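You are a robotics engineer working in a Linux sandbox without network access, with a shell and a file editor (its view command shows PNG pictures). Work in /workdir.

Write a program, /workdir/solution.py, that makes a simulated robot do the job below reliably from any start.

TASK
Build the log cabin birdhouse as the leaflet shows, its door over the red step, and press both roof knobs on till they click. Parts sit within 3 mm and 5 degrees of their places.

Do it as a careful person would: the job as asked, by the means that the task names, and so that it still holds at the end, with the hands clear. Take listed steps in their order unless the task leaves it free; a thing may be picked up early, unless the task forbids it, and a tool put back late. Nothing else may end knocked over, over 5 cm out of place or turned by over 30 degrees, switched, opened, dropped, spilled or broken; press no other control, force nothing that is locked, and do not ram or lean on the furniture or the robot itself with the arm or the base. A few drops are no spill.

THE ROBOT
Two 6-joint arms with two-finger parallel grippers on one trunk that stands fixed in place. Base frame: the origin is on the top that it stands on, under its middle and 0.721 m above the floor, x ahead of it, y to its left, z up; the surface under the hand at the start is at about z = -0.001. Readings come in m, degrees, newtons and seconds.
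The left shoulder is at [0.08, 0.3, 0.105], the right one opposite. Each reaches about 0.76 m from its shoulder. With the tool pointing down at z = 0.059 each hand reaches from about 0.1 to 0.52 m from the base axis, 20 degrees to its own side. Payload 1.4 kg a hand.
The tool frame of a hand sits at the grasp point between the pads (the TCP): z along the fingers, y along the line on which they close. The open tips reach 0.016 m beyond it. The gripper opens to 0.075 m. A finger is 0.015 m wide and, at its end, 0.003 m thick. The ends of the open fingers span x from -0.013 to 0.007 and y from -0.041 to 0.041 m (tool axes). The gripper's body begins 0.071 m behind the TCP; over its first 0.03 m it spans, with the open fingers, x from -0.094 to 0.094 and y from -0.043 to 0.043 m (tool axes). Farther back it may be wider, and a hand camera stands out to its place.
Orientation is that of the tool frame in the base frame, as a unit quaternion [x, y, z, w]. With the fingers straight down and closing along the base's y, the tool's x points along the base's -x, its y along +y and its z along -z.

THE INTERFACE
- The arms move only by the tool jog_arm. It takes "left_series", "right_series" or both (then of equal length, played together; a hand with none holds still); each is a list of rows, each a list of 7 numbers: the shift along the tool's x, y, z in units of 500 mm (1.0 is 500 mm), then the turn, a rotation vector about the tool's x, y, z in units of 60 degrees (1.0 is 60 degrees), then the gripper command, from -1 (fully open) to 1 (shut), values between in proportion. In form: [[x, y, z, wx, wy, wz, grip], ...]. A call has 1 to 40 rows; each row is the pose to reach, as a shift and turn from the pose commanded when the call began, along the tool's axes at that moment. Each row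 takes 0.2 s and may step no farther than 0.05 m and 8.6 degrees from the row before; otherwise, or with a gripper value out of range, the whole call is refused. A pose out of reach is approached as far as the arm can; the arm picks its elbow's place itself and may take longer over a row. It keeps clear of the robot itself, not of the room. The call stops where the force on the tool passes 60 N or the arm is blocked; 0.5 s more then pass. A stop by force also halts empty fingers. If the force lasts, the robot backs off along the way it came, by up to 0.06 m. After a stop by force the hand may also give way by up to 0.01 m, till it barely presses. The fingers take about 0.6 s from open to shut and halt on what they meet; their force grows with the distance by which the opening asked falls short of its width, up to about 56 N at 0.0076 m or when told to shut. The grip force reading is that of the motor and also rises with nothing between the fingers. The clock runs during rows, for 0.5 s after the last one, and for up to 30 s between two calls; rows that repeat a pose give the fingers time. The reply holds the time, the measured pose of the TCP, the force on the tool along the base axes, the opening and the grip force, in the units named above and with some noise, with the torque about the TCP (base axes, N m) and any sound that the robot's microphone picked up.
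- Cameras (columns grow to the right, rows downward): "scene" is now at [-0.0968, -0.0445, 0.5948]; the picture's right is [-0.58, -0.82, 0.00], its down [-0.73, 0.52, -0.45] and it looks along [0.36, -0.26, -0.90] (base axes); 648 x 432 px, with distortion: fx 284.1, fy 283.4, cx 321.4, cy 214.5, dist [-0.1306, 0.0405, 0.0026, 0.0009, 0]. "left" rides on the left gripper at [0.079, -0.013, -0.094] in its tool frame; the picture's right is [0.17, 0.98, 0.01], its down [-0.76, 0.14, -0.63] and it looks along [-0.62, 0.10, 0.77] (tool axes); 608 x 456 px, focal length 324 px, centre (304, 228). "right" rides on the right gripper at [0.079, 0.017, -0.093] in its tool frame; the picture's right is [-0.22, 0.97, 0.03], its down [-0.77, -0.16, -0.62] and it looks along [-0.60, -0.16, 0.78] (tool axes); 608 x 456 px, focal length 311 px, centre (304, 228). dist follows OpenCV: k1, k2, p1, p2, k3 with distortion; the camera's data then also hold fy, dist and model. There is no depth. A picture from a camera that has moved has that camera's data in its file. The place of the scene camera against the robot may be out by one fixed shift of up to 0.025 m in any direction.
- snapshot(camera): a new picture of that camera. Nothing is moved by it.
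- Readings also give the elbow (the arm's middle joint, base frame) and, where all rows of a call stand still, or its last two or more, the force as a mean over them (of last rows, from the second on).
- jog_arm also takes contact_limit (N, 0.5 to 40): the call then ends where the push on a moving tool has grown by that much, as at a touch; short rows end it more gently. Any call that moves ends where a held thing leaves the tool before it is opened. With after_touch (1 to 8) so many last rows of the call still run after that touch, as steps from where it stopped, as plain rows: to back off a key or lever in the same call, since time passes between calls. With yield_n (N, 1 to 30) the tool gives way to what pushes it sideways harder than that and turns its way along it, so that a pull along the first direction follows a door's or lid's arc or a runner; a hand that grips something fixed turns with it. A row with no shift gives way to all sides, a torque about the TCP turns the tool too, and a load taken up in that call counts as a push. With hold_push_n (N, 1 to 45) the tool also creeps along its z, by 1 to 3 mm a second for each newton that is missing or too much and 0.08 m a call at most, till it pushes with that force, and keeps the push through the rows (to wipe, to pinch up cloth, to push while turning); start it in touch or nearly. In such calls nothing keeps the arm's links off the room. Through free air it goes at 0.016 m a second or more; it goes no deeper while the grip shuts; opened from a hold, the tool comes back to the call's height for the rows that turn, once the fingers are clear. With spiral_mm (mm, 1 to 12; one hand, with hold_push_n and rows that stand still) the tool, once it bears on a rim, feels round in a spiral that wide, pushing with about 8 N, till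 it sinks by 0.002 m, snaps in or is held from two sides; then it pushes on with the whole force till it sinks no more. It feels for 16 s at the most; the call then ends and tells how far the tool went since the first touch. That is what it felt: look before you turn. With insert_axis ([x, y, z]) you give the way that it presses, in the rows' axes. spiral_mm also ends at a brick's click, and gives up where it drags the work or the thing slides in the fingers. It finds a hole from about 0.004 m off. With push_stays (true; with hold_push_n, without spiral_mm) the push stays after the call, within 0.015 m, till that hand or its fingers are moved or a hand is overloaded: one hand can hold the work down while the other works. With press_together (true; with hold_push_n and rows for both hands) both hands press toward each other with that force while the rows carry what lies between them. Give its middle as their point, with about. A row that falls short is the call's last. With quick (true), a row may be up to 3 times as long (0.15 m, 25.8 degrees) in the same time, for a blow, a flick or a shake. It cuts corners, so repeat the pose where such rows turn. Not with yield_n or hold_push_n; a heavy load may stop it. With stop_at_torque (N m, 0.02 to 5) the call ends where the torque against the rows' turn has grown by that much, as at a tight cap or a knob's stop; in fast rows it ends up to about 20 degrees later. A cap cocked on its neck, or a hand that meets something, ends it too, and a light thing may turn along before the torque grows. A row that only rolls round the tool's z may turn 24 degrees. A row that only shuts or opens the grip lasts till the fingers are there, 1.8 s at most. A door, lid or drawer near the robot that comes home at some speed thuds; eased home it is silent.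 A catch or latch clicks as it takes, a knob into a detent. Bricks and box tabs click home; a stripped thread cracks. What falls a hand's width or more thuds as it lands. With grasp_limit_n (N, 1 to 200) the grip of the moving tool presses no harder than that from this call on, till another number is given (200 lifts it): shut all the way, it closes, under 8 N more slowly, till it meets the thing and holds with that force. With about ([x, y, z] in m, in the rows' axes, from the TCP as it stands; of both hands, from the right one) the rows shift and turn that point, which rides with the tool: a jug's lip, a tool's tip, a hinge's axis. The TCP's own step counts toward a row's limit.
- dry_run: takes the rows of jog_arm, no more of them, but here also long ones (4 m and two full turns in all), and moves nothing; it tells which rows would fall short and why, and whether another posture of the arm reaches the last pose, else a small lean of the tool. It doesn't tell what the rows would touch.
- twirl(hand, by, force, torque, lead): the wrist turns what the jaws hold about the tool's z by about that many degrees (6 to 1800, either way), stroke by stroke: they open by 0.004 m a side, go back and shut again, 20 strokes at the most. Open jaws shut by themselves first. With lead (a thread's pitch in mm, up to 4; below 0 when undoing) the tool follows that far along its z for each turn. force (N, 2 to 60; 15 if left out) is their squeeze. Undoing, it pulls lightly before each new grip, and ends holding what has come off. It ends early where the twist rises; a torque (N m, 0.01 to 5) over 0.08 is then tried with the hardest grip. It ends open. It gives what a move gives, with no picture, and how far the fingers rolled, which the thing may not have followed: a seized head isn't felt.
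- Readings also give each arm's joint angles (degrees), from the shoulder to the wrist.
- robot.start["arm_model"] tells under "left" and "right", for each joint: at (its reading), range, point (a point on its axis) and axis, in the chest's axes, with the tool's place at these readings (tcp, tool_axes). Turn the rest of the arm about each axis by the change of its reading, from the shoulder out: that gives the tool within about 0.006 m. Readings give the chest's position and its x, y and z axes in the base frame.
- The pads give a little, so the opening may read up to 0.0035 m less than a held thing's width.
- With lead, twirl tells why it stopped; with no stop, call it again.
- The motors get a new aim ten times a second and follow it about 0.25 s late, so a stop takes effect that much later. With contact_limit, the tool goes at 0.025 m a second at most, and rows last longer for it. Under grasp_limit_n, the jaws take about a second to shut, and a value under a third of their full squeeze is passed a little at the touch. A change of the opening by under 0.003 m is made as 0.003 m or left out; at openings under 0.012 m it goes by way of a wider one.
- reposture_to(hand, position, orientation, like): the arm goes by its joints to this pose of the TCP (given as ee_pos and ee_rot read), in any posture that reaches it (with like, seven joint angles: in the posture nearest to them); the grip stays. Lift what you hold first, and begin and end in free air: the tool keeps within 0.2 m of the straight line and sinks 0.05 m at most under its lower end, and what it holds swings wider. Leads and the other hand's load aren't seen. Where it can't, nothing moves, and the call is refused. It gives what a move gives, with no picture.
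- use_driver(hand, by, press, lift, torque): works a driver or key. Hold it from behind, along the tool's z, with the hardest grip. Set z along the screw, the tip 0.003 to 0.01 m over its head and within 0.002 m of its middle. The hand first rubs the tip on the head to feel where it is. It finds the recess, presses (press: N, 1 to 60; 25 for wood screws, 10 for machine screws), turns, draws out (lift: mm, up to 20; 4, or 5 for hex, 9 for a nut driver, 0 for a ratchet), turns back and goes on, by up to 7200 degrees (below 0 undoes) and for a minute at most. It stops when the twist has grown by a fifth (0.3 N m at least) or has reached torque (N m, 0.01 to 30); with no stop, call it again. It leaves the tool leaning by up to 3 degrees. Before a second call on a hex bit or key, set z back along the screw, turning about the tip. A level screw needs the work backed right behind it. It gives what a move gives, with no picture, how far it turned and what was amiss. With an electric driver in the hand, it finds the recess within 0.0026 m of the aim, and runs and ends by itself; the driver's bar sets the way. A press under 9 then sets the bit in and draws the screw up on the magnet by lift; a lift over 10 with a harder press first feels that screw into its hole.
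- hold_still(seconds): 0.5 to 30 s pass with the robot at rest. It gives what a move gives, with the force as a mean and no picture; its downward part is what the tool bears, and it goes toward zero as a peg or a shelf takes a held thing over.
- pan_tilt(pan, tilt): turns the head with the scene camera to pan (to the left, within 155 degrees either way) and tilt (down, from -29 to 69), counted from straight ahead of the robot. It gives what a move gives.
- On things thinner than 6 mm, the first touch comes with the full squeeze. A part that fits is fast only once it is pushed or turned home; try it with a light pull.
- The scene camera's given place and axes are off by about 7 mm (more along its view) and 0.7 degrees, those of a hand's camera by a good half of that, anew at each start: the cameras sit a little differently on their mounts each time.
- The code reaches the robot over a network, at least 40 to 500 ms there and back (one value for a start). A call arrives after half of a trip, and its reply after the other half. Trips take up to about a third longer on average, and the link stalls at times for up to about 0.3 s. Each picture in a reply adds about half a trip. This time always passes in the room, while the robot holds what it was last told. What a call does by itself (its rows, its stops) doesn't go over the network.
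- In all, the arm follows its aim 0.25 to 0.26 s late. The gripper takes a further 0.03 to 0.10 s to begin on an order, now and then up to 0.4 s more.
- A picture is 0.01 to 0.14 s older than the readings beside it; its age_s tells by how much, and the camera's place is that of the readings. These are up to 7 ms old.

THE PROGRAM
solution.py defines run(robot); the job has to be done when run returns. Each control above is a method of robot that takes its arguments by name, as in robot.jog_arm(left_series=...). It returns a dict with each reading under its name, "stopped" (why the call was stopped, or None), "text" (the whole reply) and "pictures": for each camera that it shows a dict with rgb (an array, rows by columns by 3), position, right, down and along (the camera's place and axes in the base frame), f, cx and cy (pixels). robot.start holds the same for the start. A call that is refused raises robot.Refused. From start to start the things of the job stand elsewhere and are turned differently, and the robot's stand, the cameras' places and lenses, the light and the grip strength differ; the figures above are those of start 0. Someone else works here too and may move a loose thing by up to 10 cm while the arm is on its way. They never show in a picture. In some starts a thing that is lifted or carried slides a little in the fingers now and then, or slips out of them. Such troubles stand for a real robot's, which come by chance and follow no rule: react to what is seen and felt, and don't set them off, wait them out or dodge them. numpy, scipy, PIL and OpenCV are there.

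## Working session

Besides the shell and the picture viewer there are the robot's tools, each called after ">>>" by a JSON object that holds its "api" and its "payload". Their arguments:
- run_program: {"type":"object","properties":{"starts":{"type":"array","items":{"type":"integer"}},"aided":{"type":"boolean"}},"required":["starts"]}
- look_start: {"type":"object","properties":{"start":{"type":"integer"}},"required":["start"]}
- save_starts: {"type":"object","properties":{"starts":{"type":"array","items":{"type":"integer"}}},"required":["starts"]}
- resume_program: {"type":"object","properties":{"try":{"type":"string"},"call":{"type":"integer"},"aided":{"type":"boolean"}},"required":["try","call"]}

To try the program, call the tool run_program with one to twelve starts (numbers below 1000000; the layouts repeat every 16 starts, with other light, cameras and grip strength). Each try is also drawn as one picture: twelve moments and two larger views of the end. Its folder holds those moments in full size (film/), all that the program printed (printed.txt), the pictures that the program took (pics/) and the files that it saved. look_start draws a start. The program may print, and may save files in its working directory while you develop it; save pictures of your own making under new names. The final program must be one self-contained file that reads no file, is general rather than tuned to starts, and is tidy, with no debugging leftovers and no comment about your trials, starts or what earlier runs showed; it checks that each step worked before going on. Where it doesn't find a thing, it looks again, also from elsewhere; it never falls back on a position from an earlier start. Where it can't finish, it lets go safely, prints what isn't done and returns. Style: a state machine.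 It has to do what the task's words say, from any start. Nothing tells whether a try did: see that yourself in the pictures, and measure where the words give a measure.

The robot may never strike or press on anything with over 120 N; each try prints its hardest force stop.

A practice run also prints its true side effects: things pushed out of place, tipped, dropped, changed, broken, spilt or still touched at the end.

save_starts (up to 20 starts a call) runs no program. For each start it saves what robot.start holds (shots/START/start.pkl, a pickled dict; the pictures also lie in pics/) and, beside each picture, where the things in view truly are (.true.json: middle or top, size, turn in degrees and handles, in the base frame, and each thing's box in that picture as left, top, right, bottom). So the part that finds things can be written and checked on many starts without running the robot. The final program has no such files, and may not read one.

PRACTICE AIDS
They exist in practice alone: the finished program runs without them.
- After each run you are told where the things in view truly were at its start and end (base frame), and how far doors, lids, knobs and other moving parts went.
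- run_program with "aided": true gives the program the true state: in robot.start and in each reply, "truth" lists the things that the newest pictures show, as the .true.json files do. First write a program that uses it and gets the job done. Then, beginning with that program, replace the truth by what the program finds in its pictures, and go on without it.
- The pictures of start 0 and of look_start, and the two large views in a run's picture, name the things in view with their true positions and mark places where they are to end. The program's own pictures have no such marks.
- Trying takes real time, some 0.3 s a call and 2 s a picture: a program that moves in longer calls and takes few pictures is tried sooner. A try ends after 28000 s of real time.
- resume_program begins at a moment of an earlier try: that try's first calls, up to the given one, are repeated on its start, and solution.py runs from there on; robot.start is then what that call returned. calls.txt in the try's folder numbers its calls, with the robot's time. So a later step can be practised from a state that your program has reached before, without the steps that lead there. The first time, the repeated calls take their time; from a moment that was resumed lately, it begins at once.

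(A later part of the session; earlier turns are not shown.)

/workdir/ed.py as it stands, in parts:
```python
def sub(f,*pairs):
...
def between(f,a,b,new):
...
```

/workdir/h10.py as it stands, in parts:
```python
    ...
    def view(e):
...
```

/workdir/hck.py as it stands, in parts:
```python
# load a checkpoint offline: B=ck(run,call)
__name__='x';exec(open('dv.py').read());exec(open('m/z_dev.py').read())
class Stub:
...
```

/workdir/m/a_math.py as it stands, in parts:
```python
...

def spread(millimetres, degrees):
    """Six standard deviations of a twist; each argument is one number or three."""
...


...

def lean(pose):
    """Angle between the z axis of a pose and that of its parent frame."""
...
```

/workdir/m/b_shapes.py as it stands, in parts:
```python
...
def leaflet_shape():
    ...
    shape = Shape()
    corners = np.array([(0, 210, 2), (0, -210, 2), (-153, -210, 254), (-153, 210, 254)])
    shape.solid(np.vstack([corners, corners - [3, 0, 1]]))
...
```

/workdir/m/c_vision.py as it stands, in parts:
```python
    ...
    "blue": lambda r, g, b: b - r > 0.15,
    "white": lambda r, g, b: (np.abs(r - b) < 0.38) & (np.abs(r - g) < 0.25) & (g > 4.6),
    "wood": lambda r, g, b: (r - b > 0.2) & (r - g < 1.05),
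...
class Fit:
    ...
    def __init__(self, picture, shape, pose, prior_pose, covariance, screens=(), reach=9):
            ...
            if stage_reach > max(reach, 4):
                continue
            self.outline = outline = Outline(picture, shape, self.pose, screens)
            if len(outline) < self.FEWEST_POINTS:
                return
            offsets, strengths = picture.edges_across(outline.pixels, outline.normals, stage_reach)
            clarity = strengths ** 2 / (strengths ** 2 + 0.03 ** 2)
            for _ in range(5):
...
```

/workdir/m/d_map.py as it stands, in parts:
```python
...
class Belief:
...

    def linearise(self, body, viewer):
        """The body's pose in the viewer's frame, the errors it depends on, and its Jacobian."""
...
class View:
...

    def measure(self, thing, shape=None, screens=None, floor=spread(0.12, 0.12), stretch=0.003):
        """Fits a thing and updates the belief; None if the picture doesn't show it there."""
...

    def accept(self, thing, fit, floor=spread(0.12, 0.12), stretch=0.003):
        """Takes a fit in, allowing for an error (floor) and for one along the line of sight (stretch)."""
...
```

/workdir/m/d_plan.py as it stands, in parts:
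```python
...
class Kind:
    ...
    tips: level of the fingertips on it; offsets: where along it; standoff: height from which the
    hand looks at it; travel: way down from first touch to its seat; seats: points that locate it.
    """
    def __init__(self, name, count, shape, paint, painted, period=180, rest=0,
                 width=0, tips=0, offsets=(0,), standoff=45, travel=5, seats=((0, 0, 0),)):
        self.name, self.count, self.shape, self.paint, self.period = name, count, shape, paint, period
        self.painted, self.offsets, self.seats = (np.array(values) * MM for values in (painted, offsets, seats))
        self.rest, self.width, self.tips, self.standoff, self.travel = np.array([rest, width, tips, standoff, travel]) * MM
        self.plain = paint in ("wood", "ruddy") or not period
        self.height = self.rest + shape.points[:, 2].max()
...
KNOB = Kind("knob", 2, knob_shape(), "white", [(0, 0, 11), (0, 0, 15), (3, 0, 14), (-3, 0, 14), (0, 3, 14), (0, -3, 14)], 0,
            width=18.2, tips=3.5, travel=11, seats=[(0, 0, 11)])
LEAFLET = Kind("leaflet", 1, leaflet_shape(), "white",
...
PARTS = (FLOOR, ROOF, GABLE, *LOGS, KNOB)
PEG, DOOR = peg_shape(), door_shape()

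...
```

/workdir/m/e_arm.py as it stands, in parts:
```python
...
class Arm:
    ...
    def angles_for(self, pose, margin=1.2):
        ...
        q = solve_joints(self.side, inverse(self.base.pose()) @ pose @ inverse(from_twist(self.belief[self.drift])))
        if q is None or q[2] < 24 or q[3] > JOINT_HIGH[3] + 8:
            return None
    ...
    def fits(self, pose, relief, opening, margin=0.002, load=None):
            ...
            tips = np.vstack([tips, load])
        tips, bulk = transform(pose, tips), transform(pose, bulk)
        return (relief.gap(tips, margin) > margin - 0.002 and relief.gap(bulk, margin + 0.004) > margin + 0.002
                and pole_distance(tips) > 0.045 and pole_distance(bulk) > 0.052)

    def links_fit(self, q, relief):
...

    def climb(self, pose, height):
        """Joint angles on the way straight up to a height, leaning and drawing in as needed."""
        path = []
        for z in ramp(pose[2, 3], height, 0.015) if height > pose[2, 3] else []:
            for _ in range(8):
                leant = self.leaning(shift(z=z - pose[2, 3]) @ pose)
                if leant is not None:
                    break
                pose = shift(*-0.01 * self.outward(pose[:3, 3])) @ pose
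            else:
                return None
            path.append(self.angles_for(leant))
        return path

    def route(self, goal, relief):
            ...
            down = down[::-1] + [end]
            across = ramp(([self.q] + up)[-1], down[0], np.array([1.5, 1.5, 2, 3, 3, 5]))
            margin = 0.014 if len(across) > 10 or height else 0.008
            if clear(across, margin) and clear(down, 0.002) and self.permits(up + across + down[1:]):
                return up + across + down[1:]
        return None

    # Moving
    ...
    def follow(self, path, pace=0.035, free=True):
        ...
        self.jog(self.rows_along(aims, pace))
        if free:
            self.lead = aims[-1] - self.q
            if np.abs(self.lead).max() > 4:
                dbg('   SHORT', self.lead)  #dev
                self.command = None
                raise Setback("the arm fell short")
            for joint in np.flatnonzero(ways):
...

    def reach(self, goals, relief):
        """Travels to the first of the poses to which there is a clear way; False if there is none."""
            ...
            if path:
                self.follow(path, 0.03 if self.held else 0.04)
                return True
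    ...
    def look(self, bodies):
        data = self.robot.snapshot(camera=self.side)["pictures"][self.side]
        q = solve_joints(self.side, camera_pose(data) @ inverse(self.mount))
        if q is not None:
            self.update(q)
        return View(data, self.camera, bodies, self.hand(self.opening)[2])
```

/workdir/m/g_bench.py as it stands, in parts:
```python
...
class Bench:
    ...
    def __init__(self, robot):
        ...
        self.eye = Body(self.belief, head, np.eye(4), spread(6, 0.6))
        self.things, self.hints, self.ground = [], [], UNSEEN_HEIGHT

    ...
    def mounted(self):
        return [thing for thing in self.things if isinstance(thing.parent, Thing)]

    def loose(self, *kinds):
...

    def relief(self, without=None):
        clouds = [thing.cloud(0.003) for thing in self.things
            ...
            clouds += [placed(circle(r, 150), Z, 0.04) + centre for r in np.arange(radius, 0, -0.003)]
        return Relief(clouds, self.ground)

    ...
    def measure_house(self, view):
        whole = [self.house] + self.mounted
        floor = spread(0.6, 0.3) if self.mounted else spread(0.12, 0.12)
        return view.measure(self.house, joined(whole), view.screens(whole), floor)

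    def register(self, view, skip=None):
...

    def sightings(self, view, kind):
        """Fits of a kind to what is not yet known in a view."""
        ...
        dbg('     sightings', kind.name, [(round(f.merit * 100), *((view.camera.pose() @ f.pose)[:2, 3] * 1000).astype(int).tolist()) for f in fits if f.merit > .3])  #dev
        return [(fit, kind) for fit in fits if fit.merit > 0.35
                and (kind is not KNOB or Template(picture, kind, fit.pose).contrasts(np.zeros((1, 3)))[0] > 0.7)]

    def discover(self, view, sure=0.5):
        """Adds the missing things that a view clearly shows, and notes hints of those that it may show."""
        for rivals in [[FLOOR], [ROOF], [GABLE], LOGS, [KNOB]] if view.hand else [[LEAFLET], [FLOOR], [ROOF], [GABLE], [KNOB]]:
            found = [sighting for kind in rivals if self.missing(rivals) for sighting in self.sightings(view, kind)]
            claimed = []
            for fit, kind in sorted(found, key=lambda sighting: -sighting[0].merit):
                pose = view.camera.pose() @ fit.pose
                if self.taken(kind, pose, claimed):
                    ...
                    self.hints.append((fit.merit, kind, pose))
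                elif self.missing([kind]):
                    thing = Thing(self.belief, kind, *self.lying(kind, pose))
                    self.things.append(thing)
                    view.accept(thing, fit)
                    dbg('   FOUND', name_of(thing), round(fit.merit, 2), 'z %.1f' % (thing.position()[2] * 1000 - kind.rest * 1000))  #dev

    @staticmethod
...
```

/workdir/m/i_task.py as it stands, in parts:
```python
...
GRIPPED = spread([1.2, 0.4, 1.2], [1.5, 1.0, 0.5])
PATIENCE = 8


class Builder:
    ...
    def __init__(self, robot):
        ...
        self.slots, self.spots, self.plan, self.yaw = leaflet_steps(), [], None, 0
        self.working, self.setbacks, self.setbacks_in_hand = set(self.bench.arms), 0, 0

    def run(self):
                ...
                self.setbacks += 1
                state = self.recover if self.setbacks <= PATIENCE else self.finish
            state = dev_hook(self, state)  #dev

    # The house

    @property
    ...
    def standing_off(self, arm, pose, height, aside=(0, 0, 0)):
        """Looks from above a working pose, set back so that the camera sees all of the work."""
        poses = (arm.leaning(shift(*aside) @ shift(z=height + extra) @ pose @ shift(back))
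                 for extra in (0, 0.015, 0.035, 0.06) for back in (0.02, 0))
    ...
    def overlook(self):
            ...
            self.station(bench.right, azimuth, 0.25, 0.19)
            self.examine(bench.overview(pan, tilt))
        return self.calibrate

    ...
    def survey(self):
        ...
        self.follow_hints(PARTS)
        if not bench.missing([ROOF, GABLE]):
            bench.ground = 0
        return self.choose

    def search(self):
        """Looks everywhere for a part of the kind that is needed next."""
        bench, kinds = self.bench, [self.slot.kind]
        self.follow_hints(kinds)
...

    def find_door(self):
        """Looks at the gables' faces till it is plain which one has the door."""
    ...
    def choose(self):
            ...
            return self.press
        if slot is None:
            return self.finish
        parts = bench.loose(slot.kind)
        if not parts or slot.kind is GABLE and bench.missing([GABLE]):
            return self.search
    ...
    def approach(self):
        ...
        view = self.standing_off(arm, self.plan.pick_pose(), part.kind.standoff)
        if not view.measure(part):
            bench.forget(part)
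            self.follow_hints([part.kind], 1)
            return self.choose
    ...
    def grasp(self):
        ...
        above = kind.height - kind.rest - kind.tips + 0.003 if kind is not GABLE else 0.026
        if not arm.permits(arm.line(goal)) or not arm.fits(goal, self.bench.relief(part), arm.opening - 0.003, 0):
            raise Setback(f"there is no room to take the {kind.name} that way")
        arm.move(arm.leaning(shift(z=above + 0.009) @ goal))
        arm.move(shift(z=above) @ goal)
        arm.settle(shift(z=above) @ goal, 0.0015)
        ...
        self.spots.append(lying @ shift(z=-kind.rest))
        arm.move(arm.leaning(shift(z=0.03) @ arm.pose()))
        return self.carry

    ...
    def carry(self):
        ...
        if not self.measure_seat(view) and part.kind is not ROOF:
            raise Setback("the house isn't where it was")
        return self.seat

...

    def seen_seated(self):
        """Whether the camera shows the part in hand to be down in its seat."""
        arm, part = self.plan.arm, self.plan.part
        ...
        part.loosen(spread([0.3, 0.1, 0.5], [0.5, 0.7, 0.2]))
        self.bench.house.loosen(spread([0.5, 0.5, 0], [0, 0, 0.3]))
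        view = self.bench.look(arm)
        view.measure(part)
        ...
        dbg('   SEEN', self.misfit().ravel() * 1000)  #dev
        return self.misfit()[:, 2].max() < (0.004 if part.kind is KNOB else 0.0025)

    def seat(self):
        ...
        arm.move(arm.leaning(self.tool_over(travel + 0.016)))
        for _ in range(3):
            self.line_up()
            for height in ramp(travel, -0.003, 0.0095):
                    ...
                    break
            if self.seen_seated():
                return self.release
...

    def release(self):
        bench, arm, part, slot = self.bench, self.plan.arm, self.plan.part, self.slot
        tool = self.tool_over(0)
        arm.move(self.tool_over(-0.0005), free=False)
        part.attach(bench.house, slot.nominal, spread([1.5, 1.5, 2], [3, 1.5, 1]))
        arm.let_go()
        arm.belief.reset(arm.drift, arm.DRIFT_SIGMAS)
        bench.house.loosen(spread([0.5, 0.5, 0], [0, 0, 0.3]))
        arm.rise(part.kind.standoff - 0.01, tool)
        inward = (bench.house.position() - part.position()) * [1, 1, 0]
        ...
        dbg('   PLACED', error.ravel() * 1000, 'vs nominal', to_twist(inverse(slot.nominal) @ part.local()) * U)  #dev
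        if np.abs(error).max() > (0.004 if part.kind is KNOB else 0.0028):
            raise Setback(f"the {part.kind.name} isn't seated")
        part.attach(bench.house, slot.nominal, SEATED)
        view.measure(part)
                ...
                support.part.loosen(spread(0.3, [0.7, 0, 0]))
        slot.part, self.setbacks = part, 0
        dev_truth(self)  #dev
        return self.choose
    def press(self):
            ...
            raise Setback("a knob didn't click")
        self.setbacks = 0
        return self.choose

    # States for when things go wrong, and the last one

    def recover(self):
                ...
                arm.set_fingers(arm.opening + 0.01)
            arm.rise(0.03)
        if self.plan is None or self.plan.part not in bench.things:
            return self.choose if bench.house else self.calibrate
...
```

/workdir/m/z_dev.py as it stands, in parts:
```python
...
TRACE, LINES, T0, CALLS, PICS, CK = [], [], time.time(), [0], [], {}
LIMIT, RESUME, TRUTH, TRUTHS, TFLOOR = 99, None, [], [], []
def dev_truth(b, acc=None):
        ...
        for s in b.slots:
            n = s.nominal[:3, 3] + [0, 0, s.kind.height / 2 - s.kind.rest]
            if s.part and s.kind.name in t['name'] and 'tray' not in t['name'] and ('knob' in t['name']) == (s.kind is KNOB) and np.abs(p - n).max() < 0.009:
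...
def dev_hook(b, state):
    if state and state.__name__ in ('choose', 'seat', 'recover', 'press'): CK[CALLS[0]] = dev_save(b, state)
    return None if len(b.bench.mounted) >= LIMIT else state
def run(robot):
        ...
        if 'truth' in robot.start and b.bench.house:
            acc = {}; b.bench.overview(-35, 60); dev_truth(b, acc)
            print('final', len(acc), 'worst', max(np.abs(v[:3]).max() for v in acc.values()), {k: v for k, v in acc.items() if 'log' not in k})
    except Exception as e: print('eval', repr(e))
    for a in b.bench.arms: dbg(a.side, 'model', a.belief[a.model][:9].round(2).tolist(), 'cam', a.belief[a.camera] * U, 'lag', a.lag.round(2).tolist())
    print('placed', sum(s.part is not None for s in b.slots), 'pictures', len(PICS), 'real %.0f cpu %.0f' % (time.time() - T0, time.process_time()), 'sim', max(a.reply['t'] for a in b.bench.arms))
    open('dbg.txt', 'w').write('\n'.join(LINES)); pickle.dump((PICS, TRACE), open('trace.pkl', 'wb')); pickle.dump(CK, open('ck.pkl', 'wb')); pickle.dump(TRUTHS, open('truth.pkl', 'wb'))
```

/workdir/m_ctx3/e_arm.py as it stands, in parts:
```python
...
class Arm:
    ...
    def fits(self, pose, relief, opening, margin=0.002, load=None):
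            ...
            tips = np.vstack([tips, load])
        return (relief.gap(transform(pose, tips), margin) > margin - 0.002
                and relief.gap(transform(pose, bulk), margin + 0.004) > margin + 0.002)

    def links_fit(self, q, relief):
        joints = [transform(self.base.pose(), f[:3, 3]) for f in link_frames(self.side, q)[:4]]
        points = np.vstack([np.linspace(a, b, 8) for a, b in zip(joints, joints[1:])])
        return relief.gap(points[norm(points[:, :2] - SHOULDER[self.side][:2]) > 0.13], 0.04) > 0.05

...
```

```bash
cd /workdir && rm -rf m_ctx4 && cp -r m m_ctx4 && rm -f runs/015_start45/ck.pkl && python - <<'E'
from ed import *
# --- belief, views
sub('m/d_map.py','''    def linearise(self''','''    def loosen_together(self, effects):
        """Allows for unknown causes; effects tells for each key what one sigma of each does to it."""
        index = np.r_[tuple(self.blocks[key] for key in effects)]
        root = np.vstack(list(effects.values()))
        self.covariance[np.ix_(index, index)] += root @ root.T

    def linearise(self''')
between('m/d_map.py','    def measure(self, thing','    def accept(','''    def find(self, thing, shape=None, screens=None):
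        """The fit of a thing; None if the picture doesn't show it where it should be."""
        pose, covariance = self.belief.predict(thing, self.camera)
        screens = self.screens([thing]) if screens is None else screens
        fit = locate(self.picture, shape or thing.kind.shape, pose, 1.5 * covariance + self.SLACK, screens)
        trace_fit(self, thing, shape or thing.kind.shape, pose, covariance, fit, screens)  #dev
        return fit if fit.score > 0.6 and fit.match > 0.33 else None

    def measure(self, thing, shape=None, screens=None, floor=spread(0.12, 0.12), stretch=0.003):
        """Finds a thing and updates the belief."""
        fit = self.find(thing, shape, screens)
        if fit:
            self.accept(thing, fit, floor, stretch)
        return fit

''')
sub('m/a_math.py','''def spread(''','''def adjoint(pose):
    """The matrix that turns a twist in the frame of a pose into one in its parent's frame."""
    rotation = pose[:3, :3]
    return np.block([[rotation, np.cross(pose[:3, 3], rotation.T).T], [np.zeros((3, 3)), rotation]])


def spread(''')
sub('m/b_shapes.py','(-153, -210, 254), (-153, 210, 254)','(-150, -210, 267), (-150, 210, 267)')
sub('m/c_vision.py','(np.abs(r - b) < 0.38) & (np.abs(r - g) < 0.25) & (g > 4.6)','(np.abs(r - b - 0.08) < 0.46) & (np.abs(r - g) < 0.28) & (g > 4.5)')
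# --- bench
sub('m/g_bench.py','self.things, self.hints, self.ground = [], [], UNSEEN_HEIGHT','self.things, self.hints = [], []',
'return Relief(clouds, self.ground)','return Relief(clouds, UNSEEN_HEIGHT if self.missing(TALL) else 0)',
'''        return [thing for thing in self.things if isinstance(thing.parent, Thing)]
''','''        """The parts of the house, from the bottom up."""
        return sorted((thing for thing in self.things if isinstance(thing.parent, Thing)), key=lambda part: part.nominal[2, 3])
''',
'''    def relief(self''','''    def jostle(self, share=1.0):
        """Allows for a touch: the house may have slid on the table, and each part on those below it."""
        self.house.loosen(share * spread([0.4, 0.4, 0], [0, 0, 0.25]))
        parts, play = self.mounted, share * spread([0.22, 0.22, 0], [0, 0, 0.12])
        for first in range(len(parts)):
            self.belief.loosen_together({part: adjoint(inverse(part.local())) * play for part in parts[first:]})

    def relief(self''',
'''        floor = spread(0.6, 0.3) if self.mounted else spread(0.12, 0.12)
        return view.measure(self.house, joined(whole), view.screens(whole), floor)
''','''        if len(whole) == 1:
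            return view.measure(self.house)
        fit = view.measure(self.house, joined(whole), view.screens(whole), spread(1.5, 1))
        if fit:
            view.measure(self.house, floor=spread(0.3, 0.25))
        return fit

    def confirm(self, view, part):
        """Measures a loose part from near by; forgets it if it isn't there or is of another kind."""
        fit = view.find(part)
        if not fit:
            part.loosen(spread([9, 9, 1], [1, 1, 5]))
            fit = view.find(part)
        if fit and self.likelier(view, fit, part.kind, view.screens([part]))[0] is fit:
            view.accept(part, fit)
            return True
        self.forget(part)
        return False

    @staticmethod
    def likelier(view, fit, kind, screens=()):
        """A fit and its kind, or those of the other kind of log if that suits the picture better."""
        fits = [(fit, kind)] + [(locate(view.picture, other.shape, fit.pose, np.diag(spread([9, 2, 2.5], 1) ** 2), screens), other)
                                for other in LOGS if kind in LOGS and other is not kind]
        if len(fits) > 1: dbg('     rivals', [(k.name, round(f.score * 100), round(f.match * 100)) for f, k in fits])  #dev
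        return max(fits, key=lambda pair: pair[0].score + pair[0].match)
''',
'''    def discover(self''','''    def find_leaflet(self, view):
        """Maps the leaflet's stand, so that the arms keep clear of it."""
        fit = max((fit for fit, _ in self.sightings(view, LEAFLET, 0.1)), key=lambda fit: fit.score, default=None)
        if fit and fit.score > 0.65:
            self.add(view, fit, LEAFLET)

    def add(self, view, fit, kind):
        thing = Thing(self.belief, kind, *self.lying(kind, view.camera.pose() @ fit.pose))
        self.things.append(thing)
        view.accept(thing, fit)
        dbg('   FOUND', name_of(thing), round(fit.merit, 2), 'z %.1f' % (thing.position()[2] * 1000 - kind.rest * 1000))  #dev

    def discover(self''',
'def sightings(self, view, kind):','def sightings(self, view, kind, least=0.35):','if fit.merit > 0.35\n','if fit.merit > least\n',
'else [[LEAFLET], [FLOOR]','else [[FLOOR]',
'''            for fit, kind in sorted(found, key=lambda sighting: -sighting[0].merit):
''','''            for fit, kind in sorted(found, key=lambda pair: -pair[0].merit - 0.06 * len(self.missing([pair[1]]))):
''',
'''                elif self.missing([kind]):
                    thing = Thing(self.belief, kind, *self.lying(kind, pose))
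                    self.things.append(thing)
                    view.accept(thing, fit)
                    dbg('   FOUND', name_of(thing), round(fit.merit, 2), 'z %.1f' % (thing.position()[2] * 1000 - kind.rest * 1000))  #dev
''','''                    continue
                if len(self.missing(rivals)) > 1:
                    fit, kind = self.likelier(view, fit, kind)
                if self.missing([kind]):
                    self.add(view, fit, kind)
''')
sub('m/d_plan.py','PEG, DOOR =','TALL = (ROOF, GABLE)\nPEG, DOOR =')
# --- arm
sub('m/e_arm.py','q[2] < 24','q[2] < 28',
'''        tips, bulk = transform(pose, tips), transform(pose, bulk)
        return (relief.gap(tips, margin) > margin - 0.002 and relief.gap(bulk, margin + 0.004) > margin + 0.002
                and pole_distance(tips) > 0.045 and pole_distance(bulk) > 0.052)
''','''        return (relief.gap(transform(pose, tips), margin) > margin - 0.002
                and relief.gap(transform(pose, bulk), margin + 0.004) > margin + 0.002 and self.clears_pole(pose, opening))

    def clears_pole(self, pose, opening):
        tips, bulk, _ = self.hand(opening)
        return pole_distance(transform(pose, tips)) > 0.045 and pole_distance(transform(pose, bulk)) > 0.052
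''',
'''            for _ in range(8):
                leant = self.leaning(shift(z=z - pose[2, 3]) @ pose)
                if leant is not None:
                    break
                pose = shift(*-0.01 * self.outward(pose[:3, 3])) @ pose
            else:
                return None
            path.append(self.angles_for(leant))
        return path
''','''            leant = self.nearest(shift(z=z - pose[2, 3]) @ pose)
            if leant is None:
                return None
            pose = frame(pose[:3, :3], leant[:3, 3])
            path.append(self.angles_for(leant))
        return path
''',
'''    def climb(self''','''    def nearest(self, pose):
        """The pose, leant and drawn in as far as it takes to reach it; None if that doesn't do."""
        for back in np.arange(8) * 0.01:
            leant = self.leaning(shift(*-back * self.outward(pose[:3, 3])) @ pose)
            if leant is not None and self.clears_pole(leant, self.opening):
                return leant
        return None

    def climb(self''',
'''"""Joint angles on the way straight up to a height, leaning and drawing in as needed."""''','''"""Joint angles on the way up to a height."""''',
'''            across = ramp(([self.q] + up)[-1], down[0], np.array([1.5, 1.5, 2, 3, 3, 5]))
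            margin = 0.014 if len(across) > 10 or height else 0.008
            if clear(across, margin) and clear(down, 0.002) and self.permits(up + across + down[1:]):
                return up + across + down[1:]
        return None
''','''            for across in self.crossings(([self.q] + up)[-1], down[0]):
                margin = 0.014 if len(across) > 10 or height else 0.008
                if clear(across, margin) and clear(down, 0.002) and self.permits(up + across + down[1:]):
                    return up + across + down[1:]
        return None

    def crossings(self, start, end):
        """Ways between two postures: the straight one, and one drawn in at an end that is near the pole."""
        steps = np.array([1.5, 1.5, 2, 3, 3, 5])
        yield ramp(start, end, steps)
        for pose in (self.pose_at(start), self.pose_at(end)):
            via = self.nearest(shift(*-0.1 * self.outward(pose[:3, 3])) @ pose) if pole_distance(pose[:3, 3]) < 0.2 else None
            if via is not None:
                yield ramp(start, self.angles_for(via), steps) + ramp(self.angles_for(via), end, steps)
''',
'''        if free:
            self.lead = aims[-1] - self.q
''','''        if free:
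            if np.abs(aims[-1] - self.q - self.lead).max() > 1.5:
                dbg('   late', aims[-1] - self.q - self.lead, self.q)  #dev
                self.jog([self.command] * 4)
            self.lead = aims[-1] - self.q
''',
'''        data = self.robot.snapshot(camera=self.side)["pictures"][self.side]
        q = solve_joints(self.side, camera_pose(data) @ inverse(self.mount))
        if q is not None:
            self.update(q)
''','''        """A picture, taken again for as long as the arm hasn't come to rest."""
        for _ in range(4):
            before = self.pose()
            data = self.robot.snapshot(camera=self.side)["pictures"][self.side]
            q = solve_joints(self.side, camera_pose(data) @ inverse(self.mount))
            self.update(self.q if q is None else q)
            if norm((self.pose() - before)[:3, 3]) < 0.001:
                break
            dbg('   MOVING', (self.pose() - before)[:3, 3] * 1000)  #dev
''')
# --- task
sub('m/i_task.py','''        self.working, self.setbacks, self.setbacks_in_hand = set(self.bench.arms), 0, 0
''','''        self.working = set(self.bench.arms)
        self.steps = self.setbacks = self.setbacks_in_hand = 0
''',
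'PATIENCE = 8\n','MOST_SETBACKS, MOST_STEPS = 10, 70\n',
'''                state = self.recover if self.setbacks <= PATIENCE else self.finish
''','''                state = self.recover
            self.steps += 1
            if state and (self.setbacks > MOST_SETBACKS or self.steps > MOST_STEPS):
                state = self.finish
''',
'''            self.examine(bench.overview(pan, tilt))
        return self.calibrate''','''            view = bench.overview(pan, tilt)
            if azimuth > 0:
                bench.find_leaflet(view)
            self.examine(view)
        return self.calibrate''',
'''        if not bench.missing([ROOF, GABLE]):
            bench.ground = 0
''','',
'''"""Looks everywhere for a part of the kind that is needed next."""
        bench, kinds = self.bench, [self.slot.kind]''','''"""Looks everywhere for a tall part that the arms might run into, or for the part that is needed next."""
        bench, kinds = self.bench, self.bench.missing(TALL) or [self.slot.kind]''',
'if not parts or slot.kind is GABLE and bench.missing([GABLE]):','if not parts or bench.missing(TALL):',
'''        if not view.measure(part):
            bench.forget(part)
            self.follow''','''        if not bench.confirm(view, part):
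            self.follow''',
'''    def seen_seated(self):
        """Whether the camera shows the part in hand to be down in its seat."""''','''    def seen_height(self):
        """How far over its seat the camera shows the part in hand to be."""''',
'''        self.bench.house.loosen(spread([0.5, 0.5, 0], [0, 0, 0.3]))
        view''','''        self.bench.jostle()
        view''',
'return self.misfit()[:, 2].max() < (0.004 if part.kind is KNOB else 0.0025)','return self.misfit()[:, 2].max()',
'''        for _ in range(3):
            self.line_up()''','''        for leeway in (0.0025, 0.003, 0.0035):
            self.line_up()''',
'if self.seen_seated():','if self.seen_height() < leeway + part.kind.snap:',
'''        tool = self.tool_over(0)
        arm.move(self.tool_over(-0.0005), free=False)
        part.attach(bench.house, slot.nominal, spread([1.5, 1.5, 2], [3, 1.5, 1]))
        arm.let_go()
        arm.belief.reset(arm.drift, arm.DRIFT_SIGMAS)
        bench.house.loosen(spread([0.5, 0.5, 0], [0, 0, 0.3]))
''','''        plumb = flattened(bench.house.pose() @ slot.nominal @ turn(Z, self.yaw))
        tool = shift(z=0.0007) @ plumb @ inverse(flattened(part.pose())) @ arm.pose()
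        seats = transform(part.local(), part.kind.seats)
        dbg('   plumb', (transform(tool, seats) - transform(arm.pose(), seats)).ravel() * 1000)  #dev
        arm.move(tool, free=False)
        arm.settle(tool, 0.0006, seats, 3)
        arm.let_go()
        arm.belief.reset(arm.drift, arm.DRIFT_SIGMAS)
        bench.jostle()
        part.attach(bench.house, slot.nominal, spread([1.5, 1.5, 2], [3, 1.5, 1]))
''',
'''    def release(self):
''','''    def release(self):
        """Draws the wall plumb by the seated part, lets go and checks that it has stayed."""
''',
'if np.abs(error).max() > (0.004 if part.kind is KNOB else 0.0028):','if np.abs(error).max() > 0.0033 + part.kind.snap:',
'part.attach(bench.house, slot.nominal, SEATED)','part.attach(bench.house, flattened(inverse(bench.house.pose()) @ self.target()) @ shift(z=slot.nominal[2, 3]), SEATED)',
'slot.part, self.setbacks = part, 0\n','''slot.part, self.setbacks, self.steps = part, 0, 0
        dbg('   WALL', [((s.part.local() - s.nominal)[:2, 3] * 1000).round(1).tolist() for s in self.slots if s.part][-3:])  #dev
''',
'''        bench.house.loosen(spread([0.5, 0.5, 0], [0, 0, 0.3]))
        if arm.clicks''','''        bench.jostle()
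        if arm.clicks''',
'''        self.setbacks = 0
        return''','''        self.setbacks = self.steps = 0
        return''')
sub('m/a_math.py','''def lean(''','''def flattened(pose):
    """The level pose on the table that has the place and heading of a pose."""
    return shift(*pose[:2, 3]) @ turn(Z, heading(pose))


def lean(''')
sub('m/d_plan.py','travel: way down from first touch to its seat; seats: points that locate it.','''travel: way down from first touch to its seat; snap: the last of that way,
    which takes force; seats: points that locate it.''','travel=5, seats','travel=5, snap=0, seats',
'''        self.rest, self.width, self.tips, self.standoff, self.travel = np.array([rest, width, tips, standoff, travel]) * MM
''','''        self.rest, self.width, self.tips = np.array([rest, width, tips]) * MM
        self.standoff, self.travel, self.snap = np.array([standoff, travel, snap]) * MM
''','travel=11,','travel=11, snap=1.5,')
sub('m/z_dev.py','return None if len(b.bench.mounted) >= LIMIT else state','return None if len(b.bench.mounted) >= LIMIT or time.time() - T0 > CAP else state','LIMIT, RESUME,','CAP = 3600\nLIMIT, RESUME,')
E
python build.py && cat > t23.py <<'E'
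exec(open('hck.py').read())
B=ck('015_start40',571);b=B.bench;b.things.append(Thing(b.belief,LEAFLET,shift(-.115,-.35)@turn(Z,7),spread(1,1)));B.choose();p=B.plan;a=p.arm;a.opening=.031;rel=B.bench.relief();g=p.pick_pose();print('q',a.angles_for(g),p.cost)
for h in (.045,.06,.08):
  for back in (.02,0):
    T=a.nearest(shift(z=h)@g@shift(back));t0=time.time();r=a.route(T,rel);print(h,back,(T-g)[:3,3]*1000,r and len(r),time.time()-t0)
E
python t23.py
```

```text
2241 lines 108 kB
at 571 choose
q [133.6  26.4 102.7  67.8  99.  -26.1] 6.8003394446211995
0.045 0.02 [ 32.4 -31.3  52.2] 99 0.2086796760559082
0.045 0 [ 0.  0. 45.] None 0.0006234645843505859
0.06 0.02 [ 32.4 -31.3  67.2] 97 0.07978034019470215
0.06 0 [ 10.5 -17.   60. ] 102 0.19922423362731934
0.08 0.02 [ 32.4 -31.3  87.2] 97 0.07848429679870605
0.08 0 [ 15.7 -25.5  80. ] 100 0.2058100700378418
```

```bash
cd /workdir && python - <<'E'
from ed import *
sub('m/i_task.py','poses = (arm.leaning(shift(*aside)','poses = (arm.nearest(shift(*aside)',
'''        if not arm.permits(arm.line(goal)) or not arm.fits(goal, self.bench.relief(part), arm.opening - 0.003, 0):
            raise Setback(f"there is no room to take the {kind.name} that way")
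        arm.move(arm.leaning(shift(z=above + 0.009) @ goal))
''','''        relief = self.bench.relief(part)
        if not (arm.fits(goal, relief, arm.opening - 0.003, 0) and arm.permits(arm.line(goal))
                and arm.reach([arm.nearest(shift(z=above + 0.009) @ goal)], relief, 0.012)):
            raise Setback(f"there is no room to take the {kind.name} that way")
''',
'''        arm.move(arm.leaning(shift(z=0.03) @ arm.pose()))
        return self.carry''','''        arm.rise(0.03)
        return self.carry''',
'''            raise Setback("the house isn't where it was")
''','''            return self.find_house
''',
'''    def find_door(self):''','''    def find_house(self):
        """Looks from farther off for a house that isn't where it was."""
        bench = self.bench
        for aside in (0, 60, -60):
            bench.house.loosen(spread([30, 30, 0], [0, 0, 7]))
            view = self.viewpoint(bench.right, bench.house.position(), aside, 0.3)
            if view and bench.measure_house(view):
                return self.carry if bench.right.held else self.choose
        raise Setback("the house can't be found")

    def find_door(self):''',
'''        if slot is None:
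            return self.finish
''','''        if slot is None:
            return self.inspect
''',
'''    # States for when things go wrong''','''    def inspect(self):
        """Measures the finished house from several sides."""
        bench = self.bench
        for aside in (0, 65, -65):
            view = self.viewpoint(bench.right, bench.house.position() + [0, 0, 0.07], aside, 0.27)
            if view and bench.measure_house(view):
                for part in bench.mounted:
                    if view.share(part) > 0.2:
                        view.measure(part)
            dbg('   WALL', [((s.part.local() - s.nominal)[:3, 3] * 1000).round(1).tolist() for s in self.slots if s.part][-7:])  #dev
            dev_truth(self)  #dev
        return self.finish

    # States for when things go wrong''')
sub('m/e_arm.py','def reach(self, goals, relief):','def reach(self, goals, relief, pace=0.04):','self.follow(path, 0.03 if self.held else 0.04)','self.follow(path, 0.75 * pace if self.held else pace)')
sub('m/z_dev.py',"n = s.nominal[:3, 3] + [0, 0, s.kind.height / 2 - s.kind.rest]","n = s.nominal[:3, 3] + [0, 0, 0.048 if s.kind is GABLE else s.kind.height / 2 - s.kind.rest]",
"""            acc = {}; b.bench.overview(-35, 60); dev_truth(b, acc)
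            print('final', len(acc), 'worst', max(np.abs(v[:3]).max() for v in acc.values()), {k: v for k, v in acc.items() if 'log' not in k})
""","""            acc = {}; b.bench.overview(-35, 60)
            for _, _, tr in TRUTHS[-4:]: TRUTH[:] = [tr]; dev_truth(b, acc)
            w = max(acc, key=lambda k: norm(np.array(acc[k][:3]))); dbg('FINAL', acc)
            print('final', len(acc), 'worst', w, acc[w], 'WRONG' * ('WRONG' in str(acc)))
""")
E
python build.py; cat > t28.py <<'E'
exec(open('hck.py').read())
print(GABLE.height)
for run in ('015_start35','015_start37','015_start44'):
    B=ck(run,9999);b=B.bench;a=b.right;a.follow=lambda path,*k:a.update(path[-1]);b.look=lambda arm:1
    for aside in (0,65,-65):
        r=B.viewpoint(a,b.house.position()+[0,0,.07],aside,.27);print(run,aside,r,a.q,transform(inverse(b.house.pose()),a.camera.position())*1000,a.pose()[2,3])
E
python t28.py
```

```text
2267 lines 110 kB
0.063
at 693 choose
015_start35 0 1 [  1.7 -18.2 100.   84.   90.3   1.8] [-18.5 170.  279.2] 0.2065272904193225
015_start35 65 1 [  4.4 -17.4  99.2  83.9  90.9 -60.6] [-120.4   96.8  291.7] 0.2135135237365758
015_start35 -65 1 [  1.7 -20.3 101.9  84.1  90.3  66.8] [ 91.7 111.5 298.3] 0.21025313390868416
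at 715 choose
015_start37 0 1 [21.4 -7.6 91.7 84.6 91.3  6.3] [-18.3 164.1 283.8] 0.20803292676900226
015_start37 65 1 [ 18.7 -10.2  94.3  84.6  91.  -61.4] [-131.1   85.1  290.3] 0.21035592043321769
015_start37 -65 1 [19.9 -4.5 88.4 84.6 91.1 69.8] [100.9  97.  301. ] 0.21472749118526605
at 636 choose
015_start44 0 1 [ 15.8 -12.6  94.6  84.5  89.4   0.5] [162.5  57.8 277.9] 0.21504911864031745
015_start44 65 1 [ 21.6 -14.5  96.6  84.3  90.8 -58.8] [ 72.7 138.5 290.4] 0.2193835540499816
015_start44 -65 1 [ 10.8 -15.7  97.9  84.4  88.1  60.7] [131.2 -57.5 299. ] 0.21761403151883793
```

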